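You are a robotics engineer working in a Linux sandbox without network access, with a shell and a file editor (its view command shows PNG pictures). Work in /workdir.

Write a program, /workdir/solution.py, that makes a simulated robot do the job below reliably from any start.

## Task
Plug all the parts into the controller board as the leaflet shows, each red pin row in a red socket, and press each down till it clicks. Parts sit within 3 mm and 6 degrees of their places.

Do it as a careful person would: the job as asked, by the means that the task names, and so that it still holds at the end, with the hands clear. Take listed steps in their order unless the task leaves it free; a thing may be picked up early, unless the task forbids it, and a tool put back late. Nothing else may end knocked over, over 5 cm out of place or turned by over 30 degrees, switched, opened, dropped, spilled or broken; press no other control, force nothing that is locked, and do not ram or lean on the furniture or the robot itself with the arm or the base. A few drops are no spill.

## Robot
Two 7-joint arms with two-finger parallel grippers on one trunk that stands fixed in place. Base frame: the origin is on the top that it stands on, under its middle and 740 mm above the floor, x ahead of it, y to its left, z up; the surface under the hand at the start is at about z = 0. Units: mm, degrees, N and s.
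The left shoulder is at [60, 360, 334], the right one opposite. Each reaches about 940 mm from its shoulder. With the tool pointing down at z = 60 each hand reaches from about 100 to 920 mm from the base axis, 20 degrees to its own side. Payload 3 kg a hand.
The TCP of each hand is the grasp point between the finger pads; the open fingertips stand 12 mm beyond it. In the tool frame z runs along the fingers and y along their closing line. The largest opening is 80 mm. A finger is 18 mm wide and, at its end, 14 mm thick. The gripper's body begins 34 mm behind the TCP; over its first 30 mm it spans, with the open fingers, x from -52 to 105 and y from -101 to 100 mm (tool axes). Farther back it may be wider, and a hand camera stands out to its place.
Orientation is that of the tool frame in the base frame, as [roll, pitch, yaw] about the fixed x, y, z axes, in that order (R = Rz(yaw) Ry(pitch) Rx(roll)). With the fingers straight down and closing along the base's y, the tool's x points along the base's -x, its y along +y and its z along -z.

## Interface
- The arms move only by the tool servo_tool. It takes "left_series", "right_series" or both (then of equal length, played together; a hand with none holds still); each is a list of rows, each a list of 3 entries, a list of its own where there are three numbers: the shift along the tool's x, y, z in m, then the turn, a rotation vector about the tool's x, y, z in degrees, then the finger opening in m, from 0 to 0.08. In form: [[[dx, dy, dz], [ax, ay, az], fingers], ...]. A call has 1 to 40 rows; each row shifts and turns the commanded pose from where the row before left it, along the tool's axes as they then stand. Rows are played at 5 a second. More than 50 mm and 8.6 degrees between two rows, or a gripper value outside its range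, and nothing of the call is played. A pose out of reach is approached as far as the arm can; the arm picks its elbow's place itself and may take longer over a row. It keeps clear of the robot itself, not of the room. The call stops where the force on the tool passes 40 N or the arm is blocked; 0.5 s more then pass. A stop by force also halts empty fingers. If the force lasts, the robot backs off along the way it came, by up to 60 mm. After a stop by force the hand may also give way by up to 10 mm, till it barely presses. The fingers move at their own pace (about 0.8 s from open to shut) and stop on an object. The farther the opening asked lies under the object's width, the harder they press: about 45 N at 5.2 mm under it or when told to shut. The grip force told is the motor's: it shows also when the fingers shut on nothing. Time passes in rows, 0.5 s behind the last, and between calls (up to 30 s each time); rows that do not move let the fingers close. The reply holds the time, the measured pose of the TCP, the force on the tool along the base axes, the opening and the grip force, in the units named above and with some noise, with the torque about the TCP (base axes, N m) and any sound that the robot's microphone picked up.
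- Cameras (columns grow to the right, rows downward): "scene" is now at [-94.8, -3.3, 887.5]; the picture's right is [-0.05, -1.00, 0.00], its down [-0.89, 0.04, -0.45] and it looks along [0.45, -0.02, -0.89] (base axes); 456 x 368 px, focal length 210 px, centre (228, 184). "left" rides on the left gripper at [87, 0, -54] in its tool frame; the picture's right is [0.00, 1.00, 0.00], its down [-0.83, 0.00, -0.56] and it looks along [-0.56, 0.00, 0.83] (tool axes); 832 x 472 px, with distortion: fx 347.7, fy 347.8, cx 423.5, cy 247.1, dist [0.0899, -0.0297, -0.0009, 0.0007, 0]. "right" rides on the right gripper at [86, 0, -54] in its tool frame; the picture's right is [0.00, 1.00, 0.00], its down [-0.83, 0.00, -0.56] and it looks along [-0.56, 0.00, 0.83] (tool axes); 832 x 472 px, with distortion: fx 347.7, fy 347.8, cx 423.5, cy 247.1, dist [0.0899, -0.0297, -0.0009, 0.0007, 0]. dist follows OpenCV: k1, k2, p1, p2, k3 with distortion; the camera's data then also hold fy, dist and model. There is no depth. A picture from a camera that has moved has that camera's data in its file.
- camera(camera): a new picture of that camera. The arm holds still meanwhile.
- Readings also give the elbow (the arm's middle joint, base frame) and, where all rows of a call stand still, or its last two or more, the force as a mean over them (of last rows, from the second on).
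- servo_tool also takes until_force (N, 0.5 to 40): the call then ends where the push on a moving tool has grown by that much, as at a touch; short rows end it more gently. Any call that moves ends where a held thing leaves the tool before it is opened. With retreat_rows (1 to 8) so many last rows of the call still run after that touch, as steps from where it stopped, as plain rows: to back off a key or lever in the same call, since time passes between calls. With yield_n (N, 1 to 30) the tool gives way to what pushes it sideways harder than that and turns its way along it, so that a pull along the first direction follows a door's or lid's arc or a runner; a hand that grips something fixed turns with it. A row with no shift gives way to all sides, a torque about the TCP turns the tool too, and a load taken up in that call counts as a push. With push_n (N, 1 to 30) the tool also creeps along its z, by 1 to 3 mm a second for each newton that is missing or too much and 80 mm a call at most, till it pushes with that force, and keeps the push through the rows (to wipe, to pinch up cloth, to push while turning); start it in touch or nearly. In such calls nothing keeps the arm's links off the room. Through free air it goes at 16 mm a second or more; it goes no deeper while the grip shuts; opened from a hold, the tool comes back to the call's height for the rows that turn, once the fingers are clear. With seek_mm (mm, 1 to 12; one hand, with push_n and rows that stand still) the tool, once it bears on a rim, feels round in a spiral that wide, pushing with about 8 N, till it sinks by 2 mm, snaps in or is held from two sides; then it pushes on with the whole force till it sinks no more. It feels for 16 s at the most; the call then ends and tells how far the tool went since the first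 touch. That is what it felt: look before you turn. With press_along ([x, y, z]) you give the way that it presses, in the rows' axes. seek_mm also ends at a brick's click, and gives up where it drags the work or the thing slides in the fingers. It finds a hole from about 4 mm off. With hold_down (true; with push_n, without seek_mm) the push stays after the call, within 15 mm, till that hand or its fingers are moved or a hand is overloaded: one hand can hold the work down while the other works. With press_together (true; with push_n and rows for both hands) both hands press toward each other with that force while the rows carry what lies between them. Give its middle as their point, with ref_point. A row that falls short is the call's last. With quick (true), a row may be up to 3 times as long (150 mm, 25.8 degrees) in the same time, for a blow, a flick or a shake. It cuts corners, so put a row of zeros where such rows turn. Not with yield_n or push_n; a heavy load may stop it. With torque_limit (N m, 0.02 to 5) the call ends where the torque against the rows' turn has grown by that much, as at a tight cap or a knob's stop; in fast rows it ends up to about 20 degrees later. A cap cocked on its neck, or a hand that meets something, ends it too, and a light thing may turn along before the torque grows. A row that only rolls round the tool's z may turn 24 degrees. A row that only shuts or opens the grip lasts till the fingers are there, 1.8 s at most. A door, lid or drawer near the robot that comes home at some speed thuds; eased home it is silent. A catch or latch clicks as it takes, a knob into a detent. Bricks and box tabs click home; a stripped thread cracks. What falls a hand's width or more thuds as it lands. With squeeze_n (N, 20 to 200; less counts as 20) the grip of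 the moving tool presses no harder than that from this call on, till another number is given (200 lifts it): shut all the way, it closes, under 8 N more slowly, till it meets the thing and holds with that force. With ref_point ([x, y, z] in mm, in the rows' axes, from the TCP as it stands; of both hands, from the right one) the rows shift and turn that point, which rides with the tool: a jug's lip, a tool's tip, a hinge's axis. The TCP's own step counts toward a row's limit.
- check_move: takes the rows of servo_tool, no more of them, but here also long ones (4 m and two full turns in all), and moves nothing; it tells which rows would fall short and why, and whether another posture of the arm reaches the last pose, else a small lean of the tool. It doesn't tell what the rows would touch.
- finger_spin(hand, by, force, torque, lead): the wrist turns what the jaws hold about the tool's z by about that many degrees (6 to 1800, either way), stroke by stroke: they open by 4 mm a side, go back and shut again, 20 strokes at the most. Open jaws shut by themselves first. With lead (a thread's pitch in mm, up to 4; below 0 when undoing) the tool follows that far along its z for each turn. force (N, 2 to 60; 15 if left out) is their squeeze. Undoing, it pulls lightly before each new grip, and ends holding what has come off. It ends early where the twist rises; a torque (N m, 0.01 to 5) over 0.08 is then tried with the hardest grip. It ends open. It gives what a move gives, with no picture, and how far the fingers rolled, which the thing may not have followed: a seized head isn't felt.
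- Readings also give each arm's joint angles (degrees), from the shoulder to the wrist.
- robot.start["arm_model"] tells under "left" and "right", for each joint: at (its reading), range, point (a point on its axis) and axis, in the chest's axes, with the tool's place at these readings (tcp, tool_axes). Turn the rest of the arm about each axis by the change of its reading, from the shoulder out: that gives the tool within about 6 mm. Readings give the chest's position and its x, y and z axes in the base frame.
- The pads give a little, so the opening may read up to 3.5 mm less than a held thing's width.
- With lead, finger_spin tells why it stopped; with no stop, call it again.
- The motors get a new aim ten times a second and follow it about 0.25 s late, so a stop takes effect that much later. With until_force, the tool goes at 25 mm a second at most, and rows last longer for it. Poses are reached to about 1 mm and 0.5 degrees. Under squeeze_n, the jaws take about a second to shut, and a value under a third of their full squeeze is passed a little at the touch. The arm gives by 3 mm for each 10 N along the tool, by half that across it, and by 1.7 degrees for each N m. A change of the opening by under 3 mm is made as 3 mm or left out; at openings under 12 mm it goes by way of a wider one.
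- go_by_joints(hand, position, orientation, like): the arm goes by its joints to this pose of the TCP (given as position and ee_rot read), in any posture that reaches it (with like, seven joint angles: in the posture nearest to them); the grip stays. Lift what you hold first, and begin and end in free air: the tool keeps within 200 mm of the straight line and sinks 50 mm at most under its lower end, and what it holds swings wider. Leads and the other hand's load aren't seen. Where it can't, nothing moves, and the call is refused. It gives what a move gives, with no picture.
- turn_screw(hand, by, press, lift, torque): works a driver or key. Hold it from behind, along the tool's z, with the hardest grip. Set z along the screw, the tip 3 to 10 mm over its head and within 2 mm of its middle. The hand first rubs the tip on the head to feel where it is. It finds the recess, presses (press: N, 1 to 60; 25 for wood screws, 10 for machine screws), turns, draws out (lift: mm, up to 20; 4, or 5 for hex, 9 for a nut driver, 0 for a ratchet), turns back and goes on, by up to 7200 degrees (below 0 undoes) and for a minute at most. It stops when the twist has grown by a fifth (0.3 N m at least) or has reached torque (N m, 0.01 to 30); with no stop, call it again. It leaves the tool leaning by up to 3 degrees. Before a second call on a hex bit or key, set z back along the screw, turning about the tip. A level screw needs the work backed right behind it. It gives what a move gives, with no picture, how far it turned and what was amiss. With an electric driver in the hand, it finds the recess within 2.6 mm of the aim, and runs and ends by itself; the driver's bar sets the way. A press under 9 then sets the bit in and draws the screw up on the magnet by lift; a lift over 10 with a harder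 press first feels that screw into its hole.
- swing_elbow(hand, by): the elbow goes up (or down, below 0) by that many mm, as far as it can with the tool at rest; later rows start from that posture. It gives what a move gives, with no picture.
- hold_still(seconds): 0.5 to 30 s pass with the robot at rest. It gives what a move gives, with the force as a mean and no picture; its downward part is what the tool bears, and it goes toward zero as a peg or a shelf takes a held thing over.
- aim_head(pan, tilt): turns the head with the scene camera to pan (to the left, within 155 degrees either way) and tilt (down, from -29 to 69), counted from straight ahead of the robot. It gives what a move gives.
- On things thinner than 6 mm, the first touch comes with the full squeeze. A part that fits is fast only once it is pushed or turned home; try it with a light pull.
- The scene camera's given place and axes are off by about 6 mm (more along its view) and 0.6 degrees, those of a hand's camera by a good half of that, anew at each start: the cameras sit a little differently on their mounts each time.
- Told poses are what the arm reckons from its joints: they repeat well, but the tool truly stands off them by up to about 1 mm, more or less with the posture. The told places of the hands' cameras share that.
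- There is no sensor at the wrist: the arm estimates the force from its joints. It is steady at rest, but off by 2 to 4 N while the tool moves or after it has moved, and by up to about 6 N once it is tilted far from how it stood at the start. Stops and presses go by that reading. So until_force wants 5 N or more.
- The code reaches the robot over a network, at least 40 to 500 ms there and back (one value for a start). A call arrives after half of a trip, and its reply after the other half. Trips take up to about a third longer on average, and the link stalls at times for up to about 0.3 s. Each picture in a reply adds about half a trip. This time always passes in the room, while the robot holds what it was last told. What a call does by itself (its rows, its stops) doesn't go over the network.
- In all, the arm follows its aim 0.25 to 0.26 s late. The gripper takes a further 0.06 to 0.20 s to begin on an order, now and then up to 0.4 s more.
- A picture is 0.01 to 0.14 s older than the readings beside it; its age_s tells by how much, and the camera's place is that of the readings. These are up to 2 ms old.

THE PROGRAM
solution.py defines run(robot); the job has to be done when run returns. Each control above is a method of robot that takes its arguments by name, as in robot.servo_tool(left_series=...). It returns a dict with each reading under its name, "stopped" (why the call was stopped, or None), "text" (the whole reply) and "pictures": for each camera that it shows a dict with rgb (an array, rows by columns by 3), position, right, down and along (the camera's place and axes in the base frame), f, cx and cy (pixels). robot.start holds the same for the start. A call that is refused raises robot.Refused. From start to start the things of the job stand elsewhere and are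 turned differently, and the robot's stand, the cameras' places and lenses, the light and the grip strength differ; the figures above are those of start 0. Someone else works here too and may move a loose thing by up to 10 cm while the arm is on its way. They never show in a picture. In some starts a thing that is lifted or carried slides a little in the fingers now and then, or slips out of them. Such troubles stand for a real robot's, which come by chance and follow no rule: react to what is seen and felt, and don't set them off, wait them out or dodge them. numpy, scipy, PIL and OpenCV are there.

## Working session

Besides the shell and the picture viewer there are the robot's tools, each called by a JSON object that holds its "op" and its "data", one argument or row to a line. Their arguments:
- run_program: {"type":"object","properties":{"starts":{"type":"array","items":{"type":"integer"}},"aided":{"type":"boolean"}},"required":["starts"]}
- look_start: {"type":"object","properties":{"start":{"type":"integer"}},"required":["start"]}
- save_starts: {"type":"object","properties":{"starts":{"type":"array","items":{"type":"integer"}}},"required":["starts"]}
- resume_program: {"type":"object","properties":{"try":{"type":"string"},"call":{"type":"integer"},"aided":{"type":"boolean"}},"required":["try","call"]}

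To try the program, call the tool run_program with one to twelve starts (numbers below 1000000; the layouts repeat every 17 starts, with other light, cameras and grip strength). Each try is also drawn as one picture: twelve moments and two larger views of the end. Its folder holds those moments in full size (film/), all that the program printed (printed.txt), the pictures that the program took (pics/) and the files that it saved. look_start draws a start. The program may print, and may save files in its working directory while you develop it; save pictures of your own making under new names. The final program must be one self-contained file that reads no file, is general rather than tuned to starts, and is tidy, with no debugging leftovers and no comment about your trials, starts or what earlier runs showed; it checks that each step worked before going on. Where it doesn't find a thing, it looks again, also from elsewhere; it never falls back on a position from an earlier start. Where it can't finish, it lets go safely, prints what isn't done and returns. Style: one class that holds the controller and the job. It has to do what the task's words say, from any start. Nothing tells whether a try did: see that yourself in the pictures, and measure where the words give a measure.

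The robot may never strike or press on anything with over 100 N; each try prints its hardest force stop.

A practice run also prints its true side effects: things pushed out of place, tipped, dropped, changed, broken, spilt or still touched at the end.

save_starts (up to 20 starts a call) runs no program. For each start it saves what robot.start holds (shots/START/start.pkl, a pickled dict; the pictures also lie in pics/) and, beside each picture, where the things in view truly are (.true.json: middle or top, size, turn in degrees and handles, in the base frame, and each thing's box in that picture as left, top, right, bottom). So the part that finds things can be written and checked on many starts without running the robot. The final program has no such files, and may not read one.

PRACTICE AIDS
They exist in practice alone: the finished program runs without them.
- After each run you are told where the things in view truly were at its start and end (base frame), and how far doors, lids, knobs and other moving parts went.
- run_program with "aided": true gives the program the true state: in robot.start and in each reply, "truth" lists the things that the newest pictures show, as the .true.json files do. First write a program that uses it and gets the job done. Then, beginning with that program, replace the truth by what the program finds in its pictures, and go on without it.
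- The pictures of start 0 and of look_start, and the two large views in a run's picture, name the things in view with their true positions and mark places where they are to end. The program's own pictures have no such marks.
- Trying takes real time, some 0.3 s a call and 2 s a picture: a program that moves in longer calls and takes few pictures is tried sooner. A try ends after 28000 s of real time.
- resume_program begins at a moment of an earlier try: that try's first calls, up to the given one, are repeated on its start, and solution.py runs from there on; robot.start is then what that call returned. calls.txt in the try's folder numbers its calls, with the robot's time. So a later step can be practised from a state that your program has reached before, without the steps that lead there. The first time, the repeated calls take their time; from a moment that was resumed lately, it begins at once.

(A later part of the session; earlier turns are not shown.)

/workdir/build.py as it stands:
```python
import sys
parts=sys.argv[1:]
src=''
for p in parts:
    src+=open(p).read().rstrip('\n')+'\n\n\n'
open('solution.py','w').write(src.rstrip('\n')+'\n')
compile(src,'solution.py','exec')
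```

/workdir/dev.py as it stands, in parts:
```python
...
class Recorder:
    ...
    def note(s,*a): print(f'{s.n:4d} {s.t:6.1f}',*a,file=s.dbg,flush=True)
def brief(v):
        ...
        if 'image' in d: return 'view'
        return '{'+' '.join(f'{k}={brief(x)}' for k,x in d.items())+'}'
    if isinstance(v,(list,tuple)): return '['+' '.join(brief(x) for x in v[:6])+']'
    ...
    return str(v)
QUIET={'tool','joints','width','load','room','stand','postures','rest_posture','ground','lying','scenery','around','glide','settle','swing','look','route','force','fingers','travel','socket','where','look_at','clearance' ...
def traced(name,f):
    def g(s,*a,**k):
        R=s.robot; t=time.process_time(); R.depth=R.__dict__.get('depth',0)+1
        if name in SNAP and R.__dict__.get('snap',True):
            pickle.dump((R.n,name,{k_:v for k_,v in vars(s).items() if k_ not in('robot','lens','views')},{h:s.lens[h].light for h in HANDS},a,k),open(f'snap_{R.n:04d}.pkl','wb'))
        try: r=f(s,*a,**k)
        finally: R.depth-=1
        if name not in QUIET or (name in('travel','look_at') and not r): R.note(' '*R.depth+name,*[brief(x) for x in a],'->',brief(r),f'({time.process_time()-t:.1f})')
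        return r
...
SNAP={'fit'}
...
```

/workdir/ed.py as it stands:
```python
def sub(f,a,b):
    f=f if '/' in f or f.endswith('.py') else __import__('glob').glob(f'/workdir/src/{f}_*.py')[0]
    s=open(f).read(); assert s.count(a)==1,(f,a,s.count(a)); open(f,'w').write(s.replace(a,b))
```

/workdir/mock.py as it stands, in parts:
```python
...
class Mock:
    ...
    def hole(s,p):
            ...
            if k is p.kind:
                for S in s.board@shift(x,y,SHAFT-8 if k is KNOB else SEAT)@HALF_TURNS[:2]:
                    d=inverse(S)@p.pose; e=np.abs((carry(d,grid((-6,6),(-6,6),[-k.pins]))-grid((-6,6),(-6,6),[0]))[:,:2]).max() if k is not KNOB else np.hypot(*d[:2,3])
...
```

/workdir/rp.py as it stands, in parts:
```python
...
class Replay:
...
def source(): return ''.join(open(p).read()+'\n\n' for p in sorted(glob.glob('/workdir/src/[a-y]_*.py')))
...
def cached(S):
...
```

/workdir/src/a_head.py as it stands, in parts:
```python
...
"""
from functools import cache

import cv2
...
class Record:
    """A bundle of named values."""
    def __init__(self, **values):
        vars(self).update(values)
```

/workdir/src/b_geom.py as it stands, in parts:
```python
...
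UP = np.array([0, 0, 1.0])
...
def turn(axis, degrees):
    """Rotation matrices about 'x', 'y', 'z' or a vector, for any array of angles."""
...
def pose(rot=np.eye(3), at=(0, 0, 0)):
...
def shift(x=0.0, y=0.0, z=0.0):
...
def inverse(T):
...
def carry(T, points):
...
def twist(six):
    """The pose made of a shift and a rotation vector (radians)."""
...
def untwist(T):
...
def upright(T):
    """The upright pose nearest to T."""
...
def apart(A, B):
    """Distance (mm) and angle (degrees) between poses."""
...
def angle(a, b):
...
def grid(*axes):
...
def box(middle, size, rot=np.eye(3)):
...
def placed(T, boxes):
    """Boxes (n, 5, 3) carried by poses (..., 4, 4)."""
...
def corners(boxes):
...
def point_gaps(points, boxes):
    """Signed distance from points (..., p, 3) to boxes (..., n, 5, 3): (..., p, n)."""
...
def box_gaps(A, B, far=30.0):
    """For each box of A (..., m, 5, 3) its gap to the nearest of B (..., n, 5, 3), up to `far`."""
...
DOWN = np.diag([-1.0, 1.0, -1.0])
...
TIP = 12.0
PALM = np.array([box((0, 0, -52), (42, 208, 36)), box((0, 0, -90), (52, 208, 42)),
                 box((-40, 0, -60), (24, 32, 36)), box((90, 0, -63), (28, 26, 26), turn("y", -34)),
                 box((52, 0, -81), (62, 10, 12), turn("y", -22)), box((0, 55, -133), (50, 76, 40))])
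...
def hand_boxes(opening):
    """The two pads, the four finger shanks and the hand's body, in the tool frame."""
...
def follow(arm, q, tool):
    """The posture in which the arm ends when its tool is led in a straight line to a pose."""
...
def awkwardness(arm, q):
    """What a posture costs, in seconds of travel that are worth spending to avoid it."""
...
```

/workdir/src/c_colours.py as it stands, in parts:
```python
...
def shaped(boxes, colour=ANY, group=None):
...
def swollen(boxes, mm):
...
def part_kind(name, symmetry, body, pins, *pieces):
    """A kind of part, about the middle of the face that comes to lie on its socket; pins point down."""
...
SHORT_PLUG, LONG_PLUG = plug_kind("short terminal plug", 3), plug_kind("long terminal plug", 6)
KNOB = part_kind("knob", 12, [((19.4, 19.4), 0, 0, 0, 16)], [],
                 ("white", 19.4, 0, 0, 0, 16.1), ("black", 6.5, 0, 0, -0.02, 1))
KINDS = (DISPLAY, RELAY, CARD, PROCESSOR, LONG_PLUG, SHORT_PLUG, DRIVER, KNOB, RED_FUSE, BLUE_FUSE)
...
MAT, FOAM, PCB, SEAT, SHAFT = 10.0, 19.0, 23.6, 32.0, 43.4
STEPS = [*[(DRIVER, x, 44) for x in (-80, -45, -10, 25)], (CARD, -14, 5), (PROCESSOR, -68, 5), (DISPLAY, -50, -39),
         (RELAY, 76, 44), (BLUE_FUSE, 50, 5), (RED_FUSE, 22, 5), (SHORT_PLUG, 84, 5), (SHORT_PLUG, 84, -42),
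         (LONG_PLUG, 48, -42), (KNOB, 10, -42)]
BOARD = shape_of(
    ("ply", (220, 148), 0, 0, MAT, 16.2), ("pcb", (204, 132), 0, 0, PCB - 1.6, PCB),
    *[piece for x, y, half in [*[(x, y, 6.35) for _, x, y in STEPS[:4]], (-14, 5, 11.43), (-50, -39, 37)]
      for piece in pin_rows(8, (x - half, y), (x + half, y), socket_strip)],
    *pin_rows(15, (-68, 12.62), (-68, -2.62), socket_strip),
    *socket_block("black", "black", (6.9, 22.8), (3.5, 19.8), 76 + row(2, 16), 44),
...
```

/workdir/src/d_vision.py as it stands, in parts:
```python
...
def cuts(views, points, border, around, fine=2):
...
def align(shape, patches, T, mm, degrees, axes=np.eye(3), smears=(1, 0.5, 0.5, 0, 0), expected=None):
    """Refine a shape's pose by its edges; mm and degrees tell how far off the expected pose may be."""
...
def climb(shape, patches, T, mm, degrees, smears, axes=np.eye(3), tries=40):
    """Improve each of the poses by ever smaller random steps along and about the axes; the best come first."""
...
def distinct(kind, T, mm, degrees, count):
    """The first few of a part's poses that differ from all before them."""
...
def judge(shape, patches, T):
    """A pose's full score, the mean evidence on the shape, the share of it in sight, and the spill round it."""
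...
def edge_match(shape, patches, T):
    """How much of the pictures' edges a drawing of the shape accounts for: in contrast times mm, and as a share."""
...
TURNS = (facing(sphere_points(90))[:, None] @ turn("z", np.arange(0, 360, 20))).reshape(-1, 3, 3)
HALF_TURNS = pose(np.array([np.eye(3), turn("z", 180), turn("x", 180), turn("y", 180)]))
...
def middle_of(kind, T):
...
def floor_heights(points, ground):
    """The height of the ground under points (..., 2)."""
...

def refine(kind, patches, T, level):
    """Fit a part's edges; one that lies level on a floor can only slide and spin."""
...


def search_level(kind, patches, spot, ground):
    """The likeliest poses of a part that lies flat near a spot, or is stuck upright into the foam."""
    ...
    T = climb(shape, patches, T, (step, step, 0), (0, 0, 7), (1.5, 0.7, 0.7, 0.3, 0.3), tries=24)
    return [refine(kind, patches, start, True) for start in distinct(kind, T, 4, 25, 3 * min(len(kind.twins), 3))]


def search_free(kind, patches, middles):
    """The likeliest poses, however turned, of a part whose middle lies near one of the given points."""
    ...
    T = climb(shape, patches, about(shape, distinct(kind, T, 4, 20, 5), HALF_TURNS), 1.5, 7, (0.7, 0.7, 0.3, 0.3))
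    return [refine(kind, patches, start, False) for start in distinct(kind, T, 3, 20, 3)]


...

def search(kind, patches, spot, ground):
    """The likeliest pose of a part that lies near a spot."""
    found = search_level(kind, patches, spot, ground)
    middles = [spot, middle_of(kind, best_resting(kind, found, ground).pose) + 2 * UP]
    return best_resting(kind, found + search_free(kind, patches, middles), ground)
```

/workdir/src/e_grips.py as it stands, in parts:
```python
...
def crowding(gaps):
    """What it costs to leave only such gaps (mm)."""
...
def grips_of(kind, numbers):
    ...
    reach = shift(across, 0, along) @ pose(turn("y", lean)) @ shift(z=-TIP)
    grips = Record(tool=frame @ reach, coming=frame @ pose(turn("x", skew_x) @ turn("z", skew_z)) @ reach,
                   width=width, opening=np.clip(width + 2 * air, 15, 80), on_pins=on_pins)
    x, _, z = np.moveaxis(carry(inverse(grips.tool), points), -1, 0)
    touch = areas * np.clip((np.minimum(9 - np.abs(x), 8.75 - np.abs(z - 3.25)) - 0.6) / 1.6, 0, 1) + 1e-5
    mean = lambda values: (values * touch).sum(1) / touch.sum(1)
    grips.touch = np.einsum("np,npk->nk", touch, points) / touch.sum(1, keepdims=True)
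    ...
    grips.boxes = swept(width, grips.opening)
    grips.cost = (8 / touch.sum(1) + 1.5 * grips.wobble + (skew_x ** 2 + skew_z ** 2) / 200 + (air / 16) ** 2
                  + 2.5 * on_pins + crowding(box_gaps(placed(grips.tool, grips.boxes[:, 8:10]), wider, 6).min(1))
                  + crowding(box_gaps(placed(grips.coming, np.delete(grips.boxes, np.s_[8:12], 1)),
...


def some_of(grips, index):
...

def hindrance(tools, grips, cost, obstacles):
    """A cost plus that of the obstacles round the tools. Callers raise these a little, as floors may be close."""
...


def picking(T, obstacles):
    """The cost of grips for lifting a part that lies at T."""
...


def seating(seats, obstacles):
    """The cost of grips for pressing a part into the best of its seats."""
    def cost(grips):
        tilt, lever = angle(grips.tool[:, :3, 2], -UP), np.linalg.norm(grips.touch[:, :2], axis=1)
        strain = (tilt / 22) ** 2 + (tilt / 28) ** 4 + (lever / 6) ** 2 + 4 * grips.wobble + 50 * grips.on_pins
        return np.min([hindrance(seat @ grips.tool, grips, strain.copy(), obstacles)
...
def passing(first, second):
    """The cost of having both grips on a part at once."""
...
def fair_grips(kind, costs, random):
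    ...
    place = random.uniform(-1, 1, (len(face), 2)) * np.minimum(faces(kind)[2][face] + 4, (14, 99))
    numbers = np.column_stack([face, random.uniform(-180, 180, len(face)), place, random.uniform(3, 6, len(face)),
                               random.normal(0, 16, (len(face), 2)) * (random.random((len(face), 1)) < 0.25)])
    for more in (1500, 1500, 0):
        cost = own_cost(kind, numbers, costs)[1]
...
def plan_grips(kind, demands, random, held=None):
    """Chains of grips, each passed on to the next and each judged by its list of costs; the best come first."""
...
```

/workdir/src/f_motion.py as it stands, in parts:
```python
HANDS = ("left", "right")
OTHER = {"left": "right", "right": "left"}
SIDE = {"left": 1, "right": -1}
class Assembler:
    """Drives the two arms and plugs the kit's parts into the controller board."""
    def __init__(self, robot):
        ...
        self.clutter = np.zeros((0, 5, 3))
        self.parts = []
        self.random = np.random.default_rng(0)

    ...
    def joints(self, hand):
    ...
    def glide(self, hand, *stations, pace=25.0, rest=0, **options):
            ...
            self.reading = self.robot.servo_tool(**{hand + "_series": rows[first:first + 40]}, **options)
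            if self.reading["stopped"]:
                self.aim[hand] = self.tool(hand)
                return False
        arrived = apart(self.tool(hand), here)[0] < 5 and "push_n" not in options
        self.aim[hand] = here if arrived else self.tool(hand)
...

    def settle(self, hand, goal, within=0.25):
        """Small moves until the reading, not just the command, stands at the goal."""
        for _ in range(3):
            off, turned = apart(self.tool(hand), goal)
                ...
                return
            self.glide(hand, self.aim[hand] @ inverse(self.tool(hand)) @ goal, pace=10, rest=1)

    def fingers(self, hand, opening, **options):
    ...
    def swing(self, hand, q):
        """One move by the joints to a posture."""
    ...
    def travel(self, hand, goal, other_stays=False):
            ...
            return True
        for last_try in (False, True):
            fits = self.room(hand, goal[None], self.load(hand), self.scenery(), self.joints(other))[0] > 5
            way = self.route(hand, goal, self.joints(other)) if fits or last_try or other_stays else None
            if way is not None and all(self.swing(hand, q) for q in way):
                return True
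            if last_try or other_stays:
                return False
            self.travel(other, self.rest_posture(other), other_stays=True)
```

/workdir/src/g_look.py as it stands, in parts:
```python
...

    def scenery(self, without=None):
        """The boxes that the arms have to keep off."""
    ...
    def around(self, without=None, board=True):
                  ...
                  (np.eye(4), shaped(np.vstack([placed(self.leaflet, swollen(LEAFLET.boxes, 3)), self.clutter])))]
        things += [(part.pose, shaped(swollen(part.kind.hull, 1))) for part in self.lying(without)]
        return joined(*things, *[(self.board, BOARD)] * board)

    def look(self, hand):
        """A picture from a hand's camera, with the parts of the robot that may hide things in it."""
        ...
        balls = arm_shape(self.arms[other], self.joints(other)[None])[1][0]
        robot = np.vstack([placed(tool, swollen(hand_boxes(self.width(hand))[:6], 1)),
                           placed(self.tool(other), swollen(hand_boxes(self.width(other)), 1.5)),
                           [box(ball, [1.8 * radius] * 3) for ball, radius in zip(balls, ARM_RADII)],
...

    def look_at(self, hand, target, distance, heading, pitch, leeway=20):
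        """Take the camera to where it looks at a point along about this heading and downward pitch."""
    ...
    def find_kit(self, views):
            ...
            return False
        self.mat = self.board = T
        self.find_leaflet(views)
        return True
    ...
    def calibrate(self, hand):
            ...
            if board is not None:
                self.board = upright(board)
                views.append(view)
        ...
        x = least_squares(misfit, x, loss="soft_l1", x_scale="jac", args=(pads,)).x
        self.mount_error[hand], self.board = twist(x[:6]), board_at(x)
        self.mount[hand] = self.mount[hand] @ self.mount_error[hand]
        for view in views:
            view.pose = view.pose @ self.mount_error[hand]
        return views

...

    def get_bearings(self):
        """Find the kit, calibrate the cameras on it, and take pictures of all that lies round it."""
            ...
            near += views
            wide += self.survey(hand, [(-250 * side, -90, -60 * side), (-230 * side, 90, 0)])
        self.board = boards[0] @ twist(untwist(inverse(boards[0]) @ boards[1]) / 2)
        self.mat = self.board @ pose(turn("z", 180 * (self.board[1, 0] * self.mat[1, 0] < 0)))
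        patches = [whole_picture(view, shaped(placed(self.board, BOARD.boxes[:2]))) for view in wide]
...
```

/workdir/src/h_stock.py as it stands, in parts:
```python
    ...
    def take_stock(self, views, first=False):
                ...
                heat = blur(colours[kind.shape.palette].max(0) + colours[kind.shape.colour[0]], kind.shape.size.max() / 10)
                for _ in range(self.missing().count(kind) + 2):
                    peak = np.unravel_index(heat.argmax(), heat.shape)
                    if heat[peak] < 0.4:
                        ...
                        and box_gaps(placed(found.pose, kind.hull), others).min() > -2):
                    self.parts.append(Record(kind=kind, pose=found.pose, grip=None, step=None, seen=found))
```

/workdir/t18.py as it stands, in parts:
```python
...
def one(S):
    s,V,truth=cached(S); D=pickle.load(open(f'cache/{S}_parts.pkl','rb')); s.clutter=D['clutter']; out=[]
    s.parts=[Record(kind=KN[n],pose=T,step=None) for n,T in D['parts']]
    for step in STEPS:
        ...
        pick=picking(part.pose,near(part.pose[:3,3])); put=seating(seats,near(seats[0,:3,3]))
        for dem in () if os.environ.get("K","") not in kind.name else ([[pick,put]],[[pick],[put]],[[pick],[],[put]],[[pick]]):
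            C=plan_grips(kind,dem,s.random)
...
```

```bash
cd /workdir; cat > /tmp/p.py <<'E'
from ed import sub
sub('e','''    grips = Record(tool=frame @ reach, coming=frame @ pose(turn("x", skew_x) @ turn("z", skew_z)) @ reach,
                   width=width, opening=np.clip(width + 2 * air, 15, 80), on_pins=on_pins)
    x, _, z = np.moveaxis(carry(inverse(grips.tool), points), -1, 0)
    touch = areas * np.clip((np.minimum(9 - np.abs(x), 8.75 - np.abs(z - 3.25)) - 0.6) / 1.6, 0, 1) + 1e-5
''','''    grips = Record(tool=frame @ reach, coming=frame @ reach @ about_tips(turn("x", skew_x) @ turn("z", skew_z)),
                   width=width, opening=np.clip(width + 2 * air, 15, 80),
                   rough=2.5 * on_pins + (np.hypot(skew_x, skew_z) / 14) ** 2)
    x, _, z = np.moveaxis(carry(inverse(grips.tool), points), -1, 0)
    slant = (width / 2 * np.sin(np.radians(np.abs(skew_x))))[:, None]
    touch = areas * np.clip((np.minimum(9 - np.abs(x), 8.75 - slant - np.abs(z - 3.25)) - 0.6) / 1.6, 0, 1) + 1e-5
''')
sub('e','about_tips(turn("x", skew_x) @ turn("z", skew_z)),','skew,')
sub('e','''    grips = Record(tool=frame @ reach,''','''    skew = shift(z=TIP) @ pose(turn("x", skew_x) @ turn("z", skew_z)) @ shift(z=-TIP)
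    grips = Record(tool=frame @ reach,''')
sub('e','''    grips.cost = (8 / touch.sum(1) + 1.5 * grips.wobble + (skew_x ** 2 + skew_z ** 2) / 200 + (air / 16) ** 2
                  + 2.5 * on_pins + crowding(''','''    grips.cost = (8 / touch.sum(1) + 1.5 * grips.wobble + grips.rough / 3 + (air / 16) ** 2
                  + crowding(''')
sub('e','''def picking(T, obstacles):''','''def firm(grips):
    """The cost of grips for anything more than putting a part somewhere else."""
    return grips.rough + grips.rough ** 3


def picking(T, obstacles):''')
sub('e',''' + 4 * grips.wobble + 50 * grips.on_pins''',''' + 4 * grips.wobble + firm(grips)''')
sub('e','''    numbers = np.column_stack([face, random.uniform(-180, 180, len(face)), place, random.uniform(3, 6, len(face)),
                               random.normal(0, 16, (len(face), 2)) * (random.random((len(face), 1)) < 0.25)])
''','''    skews = random.uniform(-1, 1, (len(face), 2)) * (15, 45) * (random.random((len(face), 1)) < 0.4)
    air = random.uniform(3, 6, len(face)) + np.abs(skews[:, 1]) / 10
    numbers = np.column_stack([face, random.uniform(-180, 180, len(face)), place, air, skews])
''')
sub('d','''def refine(kind, patches, T, level):''','''def grounded(kind, T, ground):
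    """The pose raised or lowered a little, so that the part just rests on the ground."""
    points = corners(placed(T, kind.hull)).reshape(-1, 3)
    gaps = points[:, 2] - floor_heights(points[:, :2], ground)
    gap = gaps[gaps > -2.5].min(initial=9)
    return shift(z=-gap * (gap < 2.5)) @ T


def refine(kind, patches, T, level):''')
sub('t18.py','pose=T,step=None','pose=grounded(KN[n],T,s.ground()),step=None')
sub('t18.py','([[pick,put]],[[pick],[put]],[[pick],[],[put]],[[pick]])','([[pick,put]],[[pick,firm],[put]],[[pick,firm],[firm],[put]],[[pick]])')
E
PYTHONPATH=. python3 /tmp/p.py; export OMP_NUM_THREADS=1 OPENBLAS_NUM_THREADS=1; time K=fuse python3 t18.py >/dev/null; grep -v "tilt 0" t18.log
```

```text
18 blue fu tilt 87 z13 5.6s 4.0 n5 [y18/31 a90 tip[ 1  0 -3] sk0 c2.2] [x4/15 a0 tip[ 0  0 10] sk0 c0.9]
18 red fus tilt 87 z3 4.9s 3.6 n1 [y18/28 a67 tip[-1  0  4] sk13 c2.7]
19 blue fu tilt 86 z13 14.7s 1.1 n2 [y18/29 a87 tip[1 0 5] sk0 c0.8]
22 blue fu tilt 87 z13 5.3s 5.1 n1 [y18/39 a86 tip[1 0 3] sk42 c4.2]
23 blue fu tilt 87 z13 15.5s 4.4 n12 [y18/32 a88 tip[ 2  0 15] sk0 c1.5] [x4/15 a173 tip[0 4 2] sk1 c1.0] [x4/18 a2 tip[0 0 9] sk0 c0.8]
23 red fus tilt 87 z13 14.3s 4.9 n12 [y18/29 a87 tip[ 3  0 16] sk0 c1.6] [x4/15 a178 tip[ 0 -2  3] sk0 c0.8] [x4/16 a2 tip[0 0 8] sk1 c0.7]
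24 blue fu tilt 87 z3 5.0s 3.0 n3 [y18/33 a95 tip[ 1  0 10] sk23 c2.2]
24 red fus tilt 87 z3 15.0s 2.0 n2 [y18/35 a76 tip[1 0 3] sk7 c1.1]
25 blue fu tilt 87 z13 13.2s 6.7 n12 [y18/28 a87 tip[ 3  0 10] sk6 c1.0] [x4/15 a133 tip[ 0 -6 -2] sk1 c1.7] [x4/20 a15 tip[0 2 8] sk1 c0.8]
25 red fus tilt 87 z13 15.0s 3.1 n2 [z19/33 a90 tip[ 2 -5  3] sk3 c2.3]
26 blue fu tilt 87 z3 5.3s 6.2 n4 [y18/31 a86 tip[ 1  0 -3] sk0 c1.9] [y18/32 a9 tip[-5  0 10] sk0 c1.7]
26 red fus tilt 87 z13 16.8s 2.9 n2 [y18/35 a87 tip[1 0 4] sk30 c2.6]
27 red fus tilt 87 z3 15.1s 5.5 n12 [y18/29 a85 tip[ 1  0 13] sk0 c1.3] [x4/15 a128 tip[ 0 -6 -1] sk0 c1.1] [y18/32 a0 tip[-2  0  6] sk0 c1.1]
28 blue fu tilt 87 z2 5.1s 7.3 n4 [y18/34 a89 tip[ 1  0 -4] sk5 c2.5] [y18/39 a6 tip[-3  0  9] sk3 c1.7]
28 red fus tilt 87 z12 5.3s 3.3 n2 [z19/32 a90 tip[1 3 3] sk4 c2.5]
29 red fus tilt 87 z13 14.1s 2.6 n2 [y18/31 a113 tip[-1  0 13] sk0 c1.5]
30 red fus tilt 91 z13 14.0s 4.8 n12 [y18/31 a66 tip[ 4  0 14] sk0 c1.5] [x4/15 a104 tip[ 0  4 -4] sk0 c0.9] [x4/16 a3 tip[0 0 9] sk0 c0.7]
31 blue fu tilt 87 z13 5.1s 4.3 n2 [z19/38 a90 tip[1 8 3] sk17 c3.5]
31 red fus tilt 87 z13 15.2s 5.2 n12 [y18/29 a84 tip[ 2  0 15] sk0 c1.6] [x4/15 a170 tip[0 5 2] sk0 c1.0] [x4/15 a0 tip[0 0 8] sk0 c0.7]
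32 blue fu tilt 87 z13 5.2s 6.9 n1 [z19/32 a90 tip[3 9 3] sk13 c3.0]
33 blue fu tilt 87 z2 13.4s 2.8 n2 [z19/33 a90 tip[2 0 3] sk3 c2.0]
33 red fus tilt 87 z12 6.1s 5.0 n6 [y18/31 a92 tip[ 1  0 -1] sk0 c1.4] [x4/15 a7 tip[ 0 -3 10] sk0 c1.3]
34 blue fu tilt 87 z13 5.1s NONE
34 red fus tilt 87 z13 14.4s 4.8 n12 [y18/27 a88 tip[ 2  0 16] sk0 c1.8] [x4/15 a178 tip[ 0 -1  2] sk0 c0.9] [x4/15 a1 tip[ 0 -1  8] sk0 c0.7]
real	2m22.063s
user	4m9.803s
sys	0m22.382s
```

```bash
cd /workdir; cat > /tmp/p.py <<'E'
from ed import sub
sub('a','''from functools import cache
''','''import re
from functools import cache
''')
sub('a','''        vars(self).update(values)
''','''        vars(self).update(values)


class Setback(Exception):
    """A step did not work out."""


def need(condition, trouble):
    if not condition:
        raise Setback(trouble)
''')
# vision
sub('d','''def refine(kind, patches, T, level):
    """Fit a part's edges; one that lies level on a floor can only slide and spin."""
    doubts = ((6, 6, 1), (1.5, 1.5, 20)) if level else (6, 20)
    smears = np.array([1.8, 1.5, 1.2, 0.8, 0.5, 0.3, 0, 0]) * patches[0].scale
    found = judge(kind.shape, patches, align(kind.shape, patches, T, *doubts, smears=smears))
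    if len(kind.twins) == 1:
        flipped = judge(kind.shape, patches, found.pose @ HALF_TURNS[1])
        found, flipped = sorted([found, flipped], key=lambda one: -one.score)
        found.margin = found.score - flipped.score
    found.level, (found.edges, found.share) = level, edge_match(kind.shape, patches, found.pose)
    return found
''','''LEVEL, FREE = ((6, 6, 1), (1.5, 1.5, 20)), (6, 20)


def refine(kind, patches, T, doubt, lead=0.0, expected=None):
    """Fit a part's edges. The lead is the evidence that its red row is on the side taken, not the other."""
    smears = np.array([1.8, 1.5, 1.2, 0.8, 0.5, 0.3, 0, 0]) * patches[0].scale
    found = judge(kind.shape, patches, align(kind.shape, patches, T, *doubt, smears=smears, expected=expected))
    if len(kind.twins) == 1:
        flipped = judge(kind.shape, patches, found.pose @ HALF_TURNS[1])
        lead += found.score - flipped.score
        found = found if lead >= 0 else flipped
    found.lead, found.level = abs(lead), doubt is LEVEL
    found.edges, found.share = edge_match(kind.shape, patches, found.pose)
    return found


def convincing(found, edges=10.5):
    return found.edges > edges and found.share > 0.2 and found.mean > found.spill - 0.4


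def alike(kind, T, before):
    """Of a part's poses that look the same, the nearest to an earlier one."""
    twins = T @ kind.twins
    return twins[apart(twins, before)[1].argmin()]
''')
sub('d','refine(kind, patches, start, True)','refine(kind, patches, start, LEVEL)')
sub('d','refine(kind, patches, start, False)','refine(kind, patches, start, FREE)')
sub('d','''def search(kind, patches, spot, ground):
    """The likeliest pose of a part that lies near a spot."""
    found = search_level(kind, patches, spot, ground)
''','''def search(kind, patches, spot, ground, guesses=()):
    """The likeliest pose of a part that lies near a spot."""
    found = search_level(kind, patches, spot, ground) + [refine(kind, patches, T, FREE) for T in guesses]
''')
sub('c','KNOB = part_kind("knob", 12,','KNOB = part_kind("knob", 90,')
# motion
sub('f','''        self.parts = []
''','''        self.parts, self.empty = [], []
        self.clicks = 0
''')
sub('f','''            if self.reading["stopped"]:
                self.aim[hand] = self.tool(hand)
                return False
        arrived''','''            self.clicks += bool(re.search(r"heard:.*(snap|click)", self.reading["text"]))
            if self.reading["stopped"]:
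                self.aim[hand] = self.tool(hand)
                return False
        arrived''')
sub('f','''    def settle(self, hand, goal, within=0.25):
        """Small moves until the reading, not just the command, stands at the goal."""
''','''    def steer(self, hand, goal, **options):
        """Glide so that the reading, not just the command, ends at the goal."""
        return self.glide(hand, self.aim[hand] @ inverse(self.tool(hand)) @ goal, **options)

    def settle(self, hand, goal, within=0.3):
''')
sub('f','''            self.glide(hand, self.aim[hand] @ inverse(self.tool(hand)) @ goal, pace=10, rest=1)
''','''            self.steer(hand, goal, pace=10, rest=1)
''')
sub('f','''        for last_try in (False, True):
            fits = self.room(hand, goal[None], self.load(hand), self.scenery(), self.joints(other))[0] > 5
            way = self.route(hand, goal, self.joints(other)) if fits or last_try or other_stays else None
            if way is not None and all(self.swing(hand, q) for q in way):
                return True
            if last_try or other_stays:
                return False
            self.travel(other, self.rest_posture(other), other_stays=True)
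''','''        for attempt in range(int(other_stays), 3):
            fits = self.room(hand, goal[None], self.load(hand), self.scenery(), self.joints(other))[0] > 5
            way = self.route(hand, goal, self.joints(other)) if fits or attempt else None
            if way is not None and all(self.swing(hand, q) for q in way):
                return True
            if attempt == 0:
                self.travel(other, self.rest_posture(other), other_stays=True)
            elif attempt == 1 and self.tool(hand)[2, 3] < 200:
                self.glide(hand, shift(z=70) @ self.aim[hand], pace=5, until_force=12)
        return False

    def stances(self, hand, starts, ends, load):
        """Postures at the tool poses `starts` from which it can go straight on to `ends`, and their costs."""
        arm, scenery = self.arms[hand], self.scenery()
        q, cost = self.postures(hand, starts, load, scenery, gap=4)
        for k in np.nonzero(np.isfinite(cost))[0]:
            path = follow(arm, q[k], ends[k])
            free = path is not None and self.room(hand, path[-1:], PALM[-1:], scenery)[0] > 3
            cost[k] = cost[k] + awkwardness(arm, path[-1]) if free else np.inf
        return q, cost
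''')
# looking
sub('g','''        things += [(part.pose, shaped(swollen(part.kind.hull, 1))) for part in self.lying(without)]
''','''        things += [(part.pose, shaped(swollen(part.kind.hull, 1))) for part in self.lying(without)]
        things += [(self.tool(hand) @ part.grip, shaped(swollen(part.kind.hull, 1)))
                   for hand, part in self.held.items() if part not in (None, without)]
''')
sub('g','hand_boxes(self.width(hand))[:6], 1)),','hand_boxes(self.width(hand) + 2.5)[:6], 1)),')
sub('g','swollen(hand_boxes(self.width(other)), 1.5)),','swollen(hand_boxes(self.width(other) + 2.5), 1.5)),')
sub('g','''    def scenery(self, without=None):''','''    def loose(self):
        return [part for part in self.lying() if part.step is None]

    def seats(self, step):
        """The poses in which a step's part sits in the board."""
        kind, x, y = step
        return self.board @ shift(x, y, SEAT) @ kind.twins[:1 if kind is KNOB else 2]

    def move_board(self, T):
        """Take a new pose for the board and for the parts in it."""
        for part in self.parts:
            if part.step:
                part.pose = T @ inverse(self.board) @ part.pose
        self.board = T

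    def scenery(self, without=None):''')
sub('g','''        self.mat = self.board = T
''','''        self.mat = T
        self.move_board(T)
''')
sub('g','self.board = upright(board)','self.move_board(upright(board))')
sub('g','''        self.mount_error[hand], self.board = twist(x[:6]), board_at(x)
        self.mount[hand] = self.mount[hand] @ self.mount_error[hand]
        for view in views:
            view.pose = view.pose @ self.mount_error[hand]
''','''        self.move_board(board_at(x))
        for camera in (self.mount[hand], self.mount_error[hand], *[view.pose for view in views]):
            camera[:] = camera @ twist(x[:6])
''')
sub('g','self.board = boards[0] @ twist(untwist(inverse(boards[0]) @ boards[1]) / 2)','self.move_board(boards[0] @ twist(untwist(inverse(boards[0]) @ boards[1]) / 2))')
sub('g','''            wide += self.survey(hand, [(-250 * side, -90, -60 * side), (-230 * side, 90, 0)])
''','''            wide += self.survey(hand, [(-250 * side, -90, -60 * side), (-230 * side, 90, 0)]
                                + self.random.normal(0, jitter, (2, 3)))
''')
sub('g','def get_bearings(self):','def get_bearings(self, jitter=0):')
sub('h','''                for _ in range(self.missing().count(kind) + 2):
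''','''                for spot in [spot for other, spot in self.empty if other is kind]:
                    heat[np.linalg.norm(points[..., :2] - spot[:2], axis=-1) < 10] = 0
                for _ in range(self.missing().count(kind) + 2):
''')
sub('h','''                    self.parts.append(Record(kind=kind, pose=found.pose, grip=None, step=None, seen=found))
''','''                    self.parts.append(Record(kind=kind, pose=alike(kind, found.pose, self.board), lead=0.0,
                                             grip=None, hold=None, step=None, tries=0))

    def forget(self, part, spot):
        """Give up where a part was thought to be, and look for it round that spot."""
        self.parts.remove(part)
        hand, (x, y, _) = HANDS[int(spot[1] < 0)], carry(inverse(self.mat), spot)
        self.take_stock(self.survey(hand, [(x + 45 * way, y.clip(-110, 90), 40 * (way - SIDE[hand])) for way in (-1, 1)]))

    def close_views(self, spot):
        """Two pictures of a spot from different sides."""
        views, near = [], HANDS[int(spot[1] < 0)]
        for hand, heading in ((near, -65), (near, 15), (near, -140), (OTHER[near], -65), (OTHER[near], 15)):
            heading = heading * SIDE[hand] + self.random.normal(0, 8)
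            view = self.look_at(hand, spot, 170, heading, 62, 40) if len(views) < 2 else None
            views += [view] if view else []
        return views

    def inspect(self, part):
        """Measure a loose part from close by; tells whether it is where it was thought to be."""
        kind, spot = part.kind, middle_of(part.kind, part.pose)
        patches = self.patches_at(self.close_views(spot), spot, kind, part)
        found = patches and search(kind, patches, spot, self.ground(), [part.pose])
        if not (found and convincing(found)):
            self.empty += [(kind, spot)] * (part.tries == 0)
            self.forget(part, spot)
            return False
        part.pose, part.lead = grounded(kind, alike(kind, found.pose, part.pose), self.ground()), found.lead
        return True

    def locate(self, kind):
        """A loose part of a kind, measured just now."""
        self.empty = []
        for _ in range(4):
            parts = sorted([part for part in self.loose() if part.kind is kind], key=lambda part: part.tries)
            if not parts:
                self.take_stock(self.get_bearings(jitter=25))
            elif self.inspect(parts[0]):
                return parts[0]
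        raise Setback("it is nowhere to be seen")

    def measure(self, part, views, T, doubt, slip=None):
        """Fit a part that should be at T. It may also have slipped, if that explains the pictures better."""
        kind = part.kind
        patches = cuts(views, corners(placed(T, kind.hull)), 14, self.around(part))
        need(patches, "it is out of sight")
        found = refine(kind, patches, T, doubt, part.lead)
        if slip:
            starts = climb(kind.shape, patches, np.array([T] * 4), *slip[:2], (1, 0.7, 0.5, 0.3), *slip[2:])
            slipped = max((refine(kind, patches, start, slip, part.lead, T)
                           for start in distinct(kind, np.array([T, *starts]), 1.5, 5, 3)), key=lambda one: one.edges)
            found = slipped if slipped.edges > 1.04 * found.edges + 0.2 else found
        found.pose, found.patches = alike(kind, found.pose, T), patches
        return found
''')
E
PYTHONPATH=. python3 /tmp/p.py
cat > src/i_handle.py <<'E'
    # ----- picking up, passing on and putting down -----

    def obstacles(self, spot, without):
        boxes = self.scenery(without)
        return boxes[point_gaps(spot[None], boxes)[0] < 150]

    def seat_cost(self, part, seats):
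        return seating(seats, self.obstacles(seats[0, :3, 3], part))

    def seat_stances(self, hand, step, grips, part):
        """For grips that carry their parts to a step's seats: the postures over those, and the costs."""
        seats = self.seats(step)
        tools = (seats[:, None] @ grips.tool).reshape(-1, 4, 4)
        q, cost = self.stances(hand, shift(z=45) @ tools, tools, hand_boxes(grips.opening.max()))
        strain = np.array([self.seat_cost(part, seat[None])(grips) for seat in seats])
        return q.reshape(len(seats), -1, 7), 0.25 * cost.reshape(len(seats), -1) + strain - strain.min(0), strain

    def choose_grip(self, part, step):
        """The hand, the grip and the posture to begin with, by the easiest way from here into the socket."""
        pick, offers = picking(part.pose, self.obstacles(part.pose[:3, 3], part)), []
        plans = [([[pick]], 12)]
        if step:
            put = self.seat_cost(part, self.seats(step))
            plans = [([[pick, put]], 0), ([[pick, firm], [put]], 1.5), ([[pick, firm], [firm], [put]], 4), *plans]
        for demands, trouble in plans:
            if offers and min(offer[0] for offer in offers) < trouble + 4.5:
                break
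            chains = plan_grips(part.kind, demands, self.random)
            for hand in HANDS if chains else ():
                first, last = (bundled([chain.grips[k] for chain in chains]) for k in (0, -1))
                tools = part.pose @ first.coming
                q, cost = self.stances(hand, tools @ shift(z=-50), tools, hand_boxes(first.opening.max()))
                cost = 0.25 * cost + [trouble + chain.cost for chain in chains]
                if demands != [[pick]]:
                    cost += self.seat_stances(hand if len(demands) % 2 else OTHER[hand], step, last, part)[1].min(0)
                cost += self.random.exponential(0.7 * part.tries, len(cost))
                if np.isfinite(cost.min()):
                    offers.append((cost.min(), hand, some_of(first, cost.argmin()), q[cost.argmin()]))
        return min(offers, key=lambda offer: offer[0])[1:] if offers else None

    def reach(self, hand, goal, floor=None):
        """Feel the open fingers' way to a pose. If a floor lies just under it, find that by touch first."""
        near = goal @ shift(z=-4)
        self.glide(hand, goal @ shift(z=(inverse(goal) @ self.tool(hand))[2, 3]))
        if self.glide(hand, near, pace=5, until_force=9):
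            self.settle(hand, near)
            if self.steer(hand, goal if floor is None else shift(z=-floor - 1.5) @ goal, pace=1.5, until_force=6):
                self.settle(hand, goal, 0.5)
            elif floor is not None and self.tool(hand)[2, 3] < goal[2, 3] + 2.5:
                goal = shift(z=self.tool(hand)[2, 3] + max(floor, 0.3) - goal[2, 3]) @ goal
                self.steer(hand, goal)
        return goal if apart(self.tool(hand), goal)[0] < 2.5 else None

    def back_off(self, hand, mm=45):
        return self.glide(hand, self.tool(hand) @ shift(z=-mm), pace=5, until_force=15)

    def grasp(self, hand, part, grip, goal):
        """Shut the fingers that have come to the goal; if they hold no such part, draw back and give up."""
        if goal is not None:
            self.fingers(hand, 0)
        if goal is None or self.width(hand) < 2 or (abs(self.width(hand) + 1 - grip.width) > 3 and grip.rough < 1.5):
            self.fingers(hand, grip.opening)
            self.back_off(hand)
            raise Setback("the fingers do not get hold of it")
        short = (inverse(self.tool(hand)) @ goal)[:3, 3] * [1, 0, 1]
        part.grip, part.hold, part.pose = shift(*short) @ inverse(grip.tool), grip, None
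        self.held[hand] = part

    def pull_free(self, hand, height=10):
        """Lift gently; a part that sticks is rocked until it comes."""
        start = self.tool(hand)
        for rock in np.tile([[1.5, 0], [0, 1.5]], (5, 1)):
            if self.glide(hand, shift(z=height) @ start, pace=1.5, until_force=10) or self.width(hand) < 2:
                return
            pulled = shift(z=self.tool(hand)[2, 3] + 3.5 - start[2, 3]) @ start
            self.glide(hand, pulled @ shift(*rock), pulled @ shift(*-rock), pulled, pace=1.5, rest=1)
            if self.tool(hand)[2, 3] > start[2, 3] + height - 2:
                return
            self.glide(hand, self.tool(hand))
        self.let_go(hand)
        raise Setback("it sticks fast")

    def pick_up(self, part, step):
        """Take a loose part; returns the hand that has it, or None if the fingers have no room round it."""
        choice = self.choose_grip(part, step)
        part.tries += 1
        if choice is None:
            return None
        hand, grip, q = choice
        self.fingers(hand, grip.opening)
        need(self.travel(hand, q), "the arm finds no way to it")
        found = self.measure(part, [self.steady_look(hand)], part.pose, ((1.5, 1.5, 0.6), 1.5))
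        off, turned = apart(found.pose, part.pose)
        need(convincing(found, 6) and off < 5 and turned < 10, "it has been moved")
        part.pose, part.lead = found.pose, found.lead
        goal = part.pose @ grip.coming
        tips = corners(placed(goal, hand_boxes(grip.opening)[:2])).reshape(-1, 3)
        floor = (tips[:, 2] - floor_heights(tips[:, :2], self.ground())).min()
        self.grasp(hand, part, grip, self.reach(hand, goal, floor if abs(floor) < 2 else None))
        self.pull_free(hand)
        self.glide(hand, shift(z=50) @ self.aim[hand], pace=15)
        need(self.width(hand) > 2, "it slips out of the fingers")
        return hand

    def examine(self, hand, views, fresh=False):
        """Measure how a part sits in the fingers; between the pads it can only slide and swivel."""
        need(self.width(hand) > 2, "it slips out of the fingers")
        part, tool = self.held[hand], self.tool(hand)
        doubt = ((1.2, 0.4, 1), (1.5, 4, 2)) if fresh else ((0.7, 0.4, 0.5), (1, 1.2, 1))
        found = self.measure(part, views, tool @ part.grip, (*doubt, tool[:3, :3]), ((3, 0.5, 3), (2, 12, 3), tool[:3, :3]))
        if not convincing(found, 3):
            middles = [middle_of(part.kind, tool @ part.grip), carry(tool, 10 * UP)]
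            found = max(search_free(part.kind, found.patches, middles), key=lambda one: one.edges)
            need(convincing(found, 6), "it cannot be made out in the fingers")
        part.grip, part.lead = inverse(tool) @ found.pose, found.lead
        part.hold.tool = inverse(part.grip)

    def meeting(self, giver, grip):
        """Postures in which one hand holds its part out and the other stands before it, or None."""
        taker, scenery = OTHER[giver], self.scenery()
        tools = {giver: self.held[giver].hold.tool, taker: grip.tool}
        askew = sum(angle(TURNS @ tools[hand][:3, 2], np.array([0.15, -SIDE[hand], -0.9])) ** 2 for hand in HANDS)
        foam = min(carry(self.mat, grid((-220, 220), [0], [0]))[:, 1], key=abs)
        places = grid((330, 410), (0, foam), (140, 220, 300))
        P = pose(TURNS[np.argsort(askew)[:30], None], places).reshape(-1, 4, 4)
        give, cost = self.postures(giver, P @ tools[giver], self.load(giver), scenery, gap=15)
        take, more = self.postures(taker, P @ grip.tool @ shift(z=-50), hand_boxes(grip.opening), scenery, gap=15)
        cost += more + P[:, 2, 3] / 60 + 1.5 * (P[:, 1, 3] == 0)
        for k in np.argsort(cost)[:min(15, np.isfinite(cost).sum())]:
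            coming = follow(self.arms[taker], take[k], P[k] @ grip.tool)
            leaving = follow(self.arms[giver], give[k], P[k] @ tools[giver] @ shift(z=-50))
            if (coming is not None and leaving is not None
                    and self.room(taker, take[k:k + 1], hand_boxes(grip.opening), scenery, give[k])[0] > 8
                    and self.room(taker, coming[-1:], PALM[-1:], scenery, give[k])[0] > 5
                    and self.room(giver, leaving[-1:], PALM, scenery)[0] > 8):
                return cost[k], give[k], take[k]
        return None

    def choose_meeting(self, giver, step):
        """The other hand's grip and both postures for passing a part on, on the easiest way to its socket."""
        part, offers = self.held[giver], []
        put = self.seat_cost(part, self.seats(step))
        for demands, hand, trouble in (([[put]], OTHER[giver], 0), ([[firm], [put]], giver, 2.5)):
            if offers and min(offer[0] for offer in offers) < trouble + 5:
                break
            chains = plan_grips(part.kind, demands, self.random, part.hold)
            if chains:
                cost = self.seat_stances(hand, step, bundled([chain.grips[-1] for chain in chains]), part)[1].min(0)
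                cost += [trouble + chain.cost for chain in chains]
                for k in np.argsort(cost)[:min(4, np.isfinite(cost).sum())]:
                    meeting = self.meeting(giver, chains[k].grips[0])
                    offers += [(cost[k] + 0.15 * meeting[0], chains[k].grips[0], *meeting[1:])] if meeting else []
        need(offers, "the other hand cannot take it over")
        return min(offers, key=lambda offer: offer[0])[1:]

    def hand_over(self, giver, step):
        """Pass a part to the other hand for a better grip; returns the hand that has it in the end."""
        part, taker = self.held[giver], OTHER[giver]
        grip, give, take = self.choose_meeting(giver, step)
        self.fingers(taker, grip.opening)
        need(self.travel(giver, give) and self.travel(taker, take, other_stays=True), "the hands do not meet")
        view, planned, lead = self.steady_look(taker), part.hold.tool, part.lead
        self.examine(giver, [self.look(giver), view])
        if apart(planned, part.hold.tool)[1] > 20 or passing(part.hold, grip) > 5:
            return giver
        found = self.measure(part, [view], self.tool(giver) @ part.grip, (0.8, 0.3))
        opening = part.hold.opening
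        self.grasp(taker, part, grip, self.reach(taker, found.pose @ grip.tool))
        self.held[giver] = None
        self.fingers(giver, opening)
        self.back_off(giver, 50)
        self.examine(taker, [self.steady_look(taker), self.look(giver)], fresh=True)
        return taker

    def let_go(self, hand):
        part, self.held[hand] = self.held[hand], None
        part.pose = self.tool(hand) @ part.grip
        self.fingers(hand, max(part.hold.opening, self.width(hand) + 5))
        self.back_off(hand)

    def put_down(self, hand):
        """Lay a hand's part on a free, level spot."""
        spots = carry(self.mat, grid(range(-400, 401, 22), range(-70, 51, 30), [0]))
        floors = floor_heights(spots[:, None, :2] + grid((-38, 0, 38), (-38, 0, 38)), self.ground())
        spots[:, 2] = floors[:, 0]
        others = np.vstack([self.stand(), self.scenery()[len(self.ground()):]])
        cost = (np.linalg.norm(spots - self.tool(hand)[:3, 3], axis=1) / 60 + np.abs(spots[:, 1]) / 150
                + np.maximum(65 - point_gaps(spots, others).min(1), 0) / 4
                + 99 * ((np.ptp(floors, axis=1) > 1) | (spots[:, 2] > FOAM + 1)))
        best, rot = np.argsort(cost)[:10], turn("z", np.arange(0, 360, 45)) @ DOWN
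        depth = corners(self.load(hand))[..., 2].max()
        tools = pose(rot, spots[best, None] + depth * UP).reshape(-1, 4, 4)
        q, effort = self.stances(hand, shift(z=50) @ tools, tools, self.load(hand))
        k = (effort + 2 * np.repeat(cost[best], len(rot))).argmin()
        if np.isfinite(effort[k]) and self.travel(hand, q[k]):
            self.glide(hand, shift(z=6) @ tools[k], pace=5, until_force=9)
        self.glide(hand, shift(z=-self.tool(hand)[2, 3]) @ self.aim[hand], pace=2, until_force=6)
        self.let_go(hand)

    def empty_hands(self):
        """Put down what is held, and look for what has been lost."""
        for hand, part in self.held.items():
            if part and self.width(hand) > 2:
                self.put_down(hand)
            elif part:
                self.held[hand] = None
                self.fingers(hand, 40)
                self.forget(part, self.tool(hand)[:3, 3])
E
cat > src/j_job.py <<'E'
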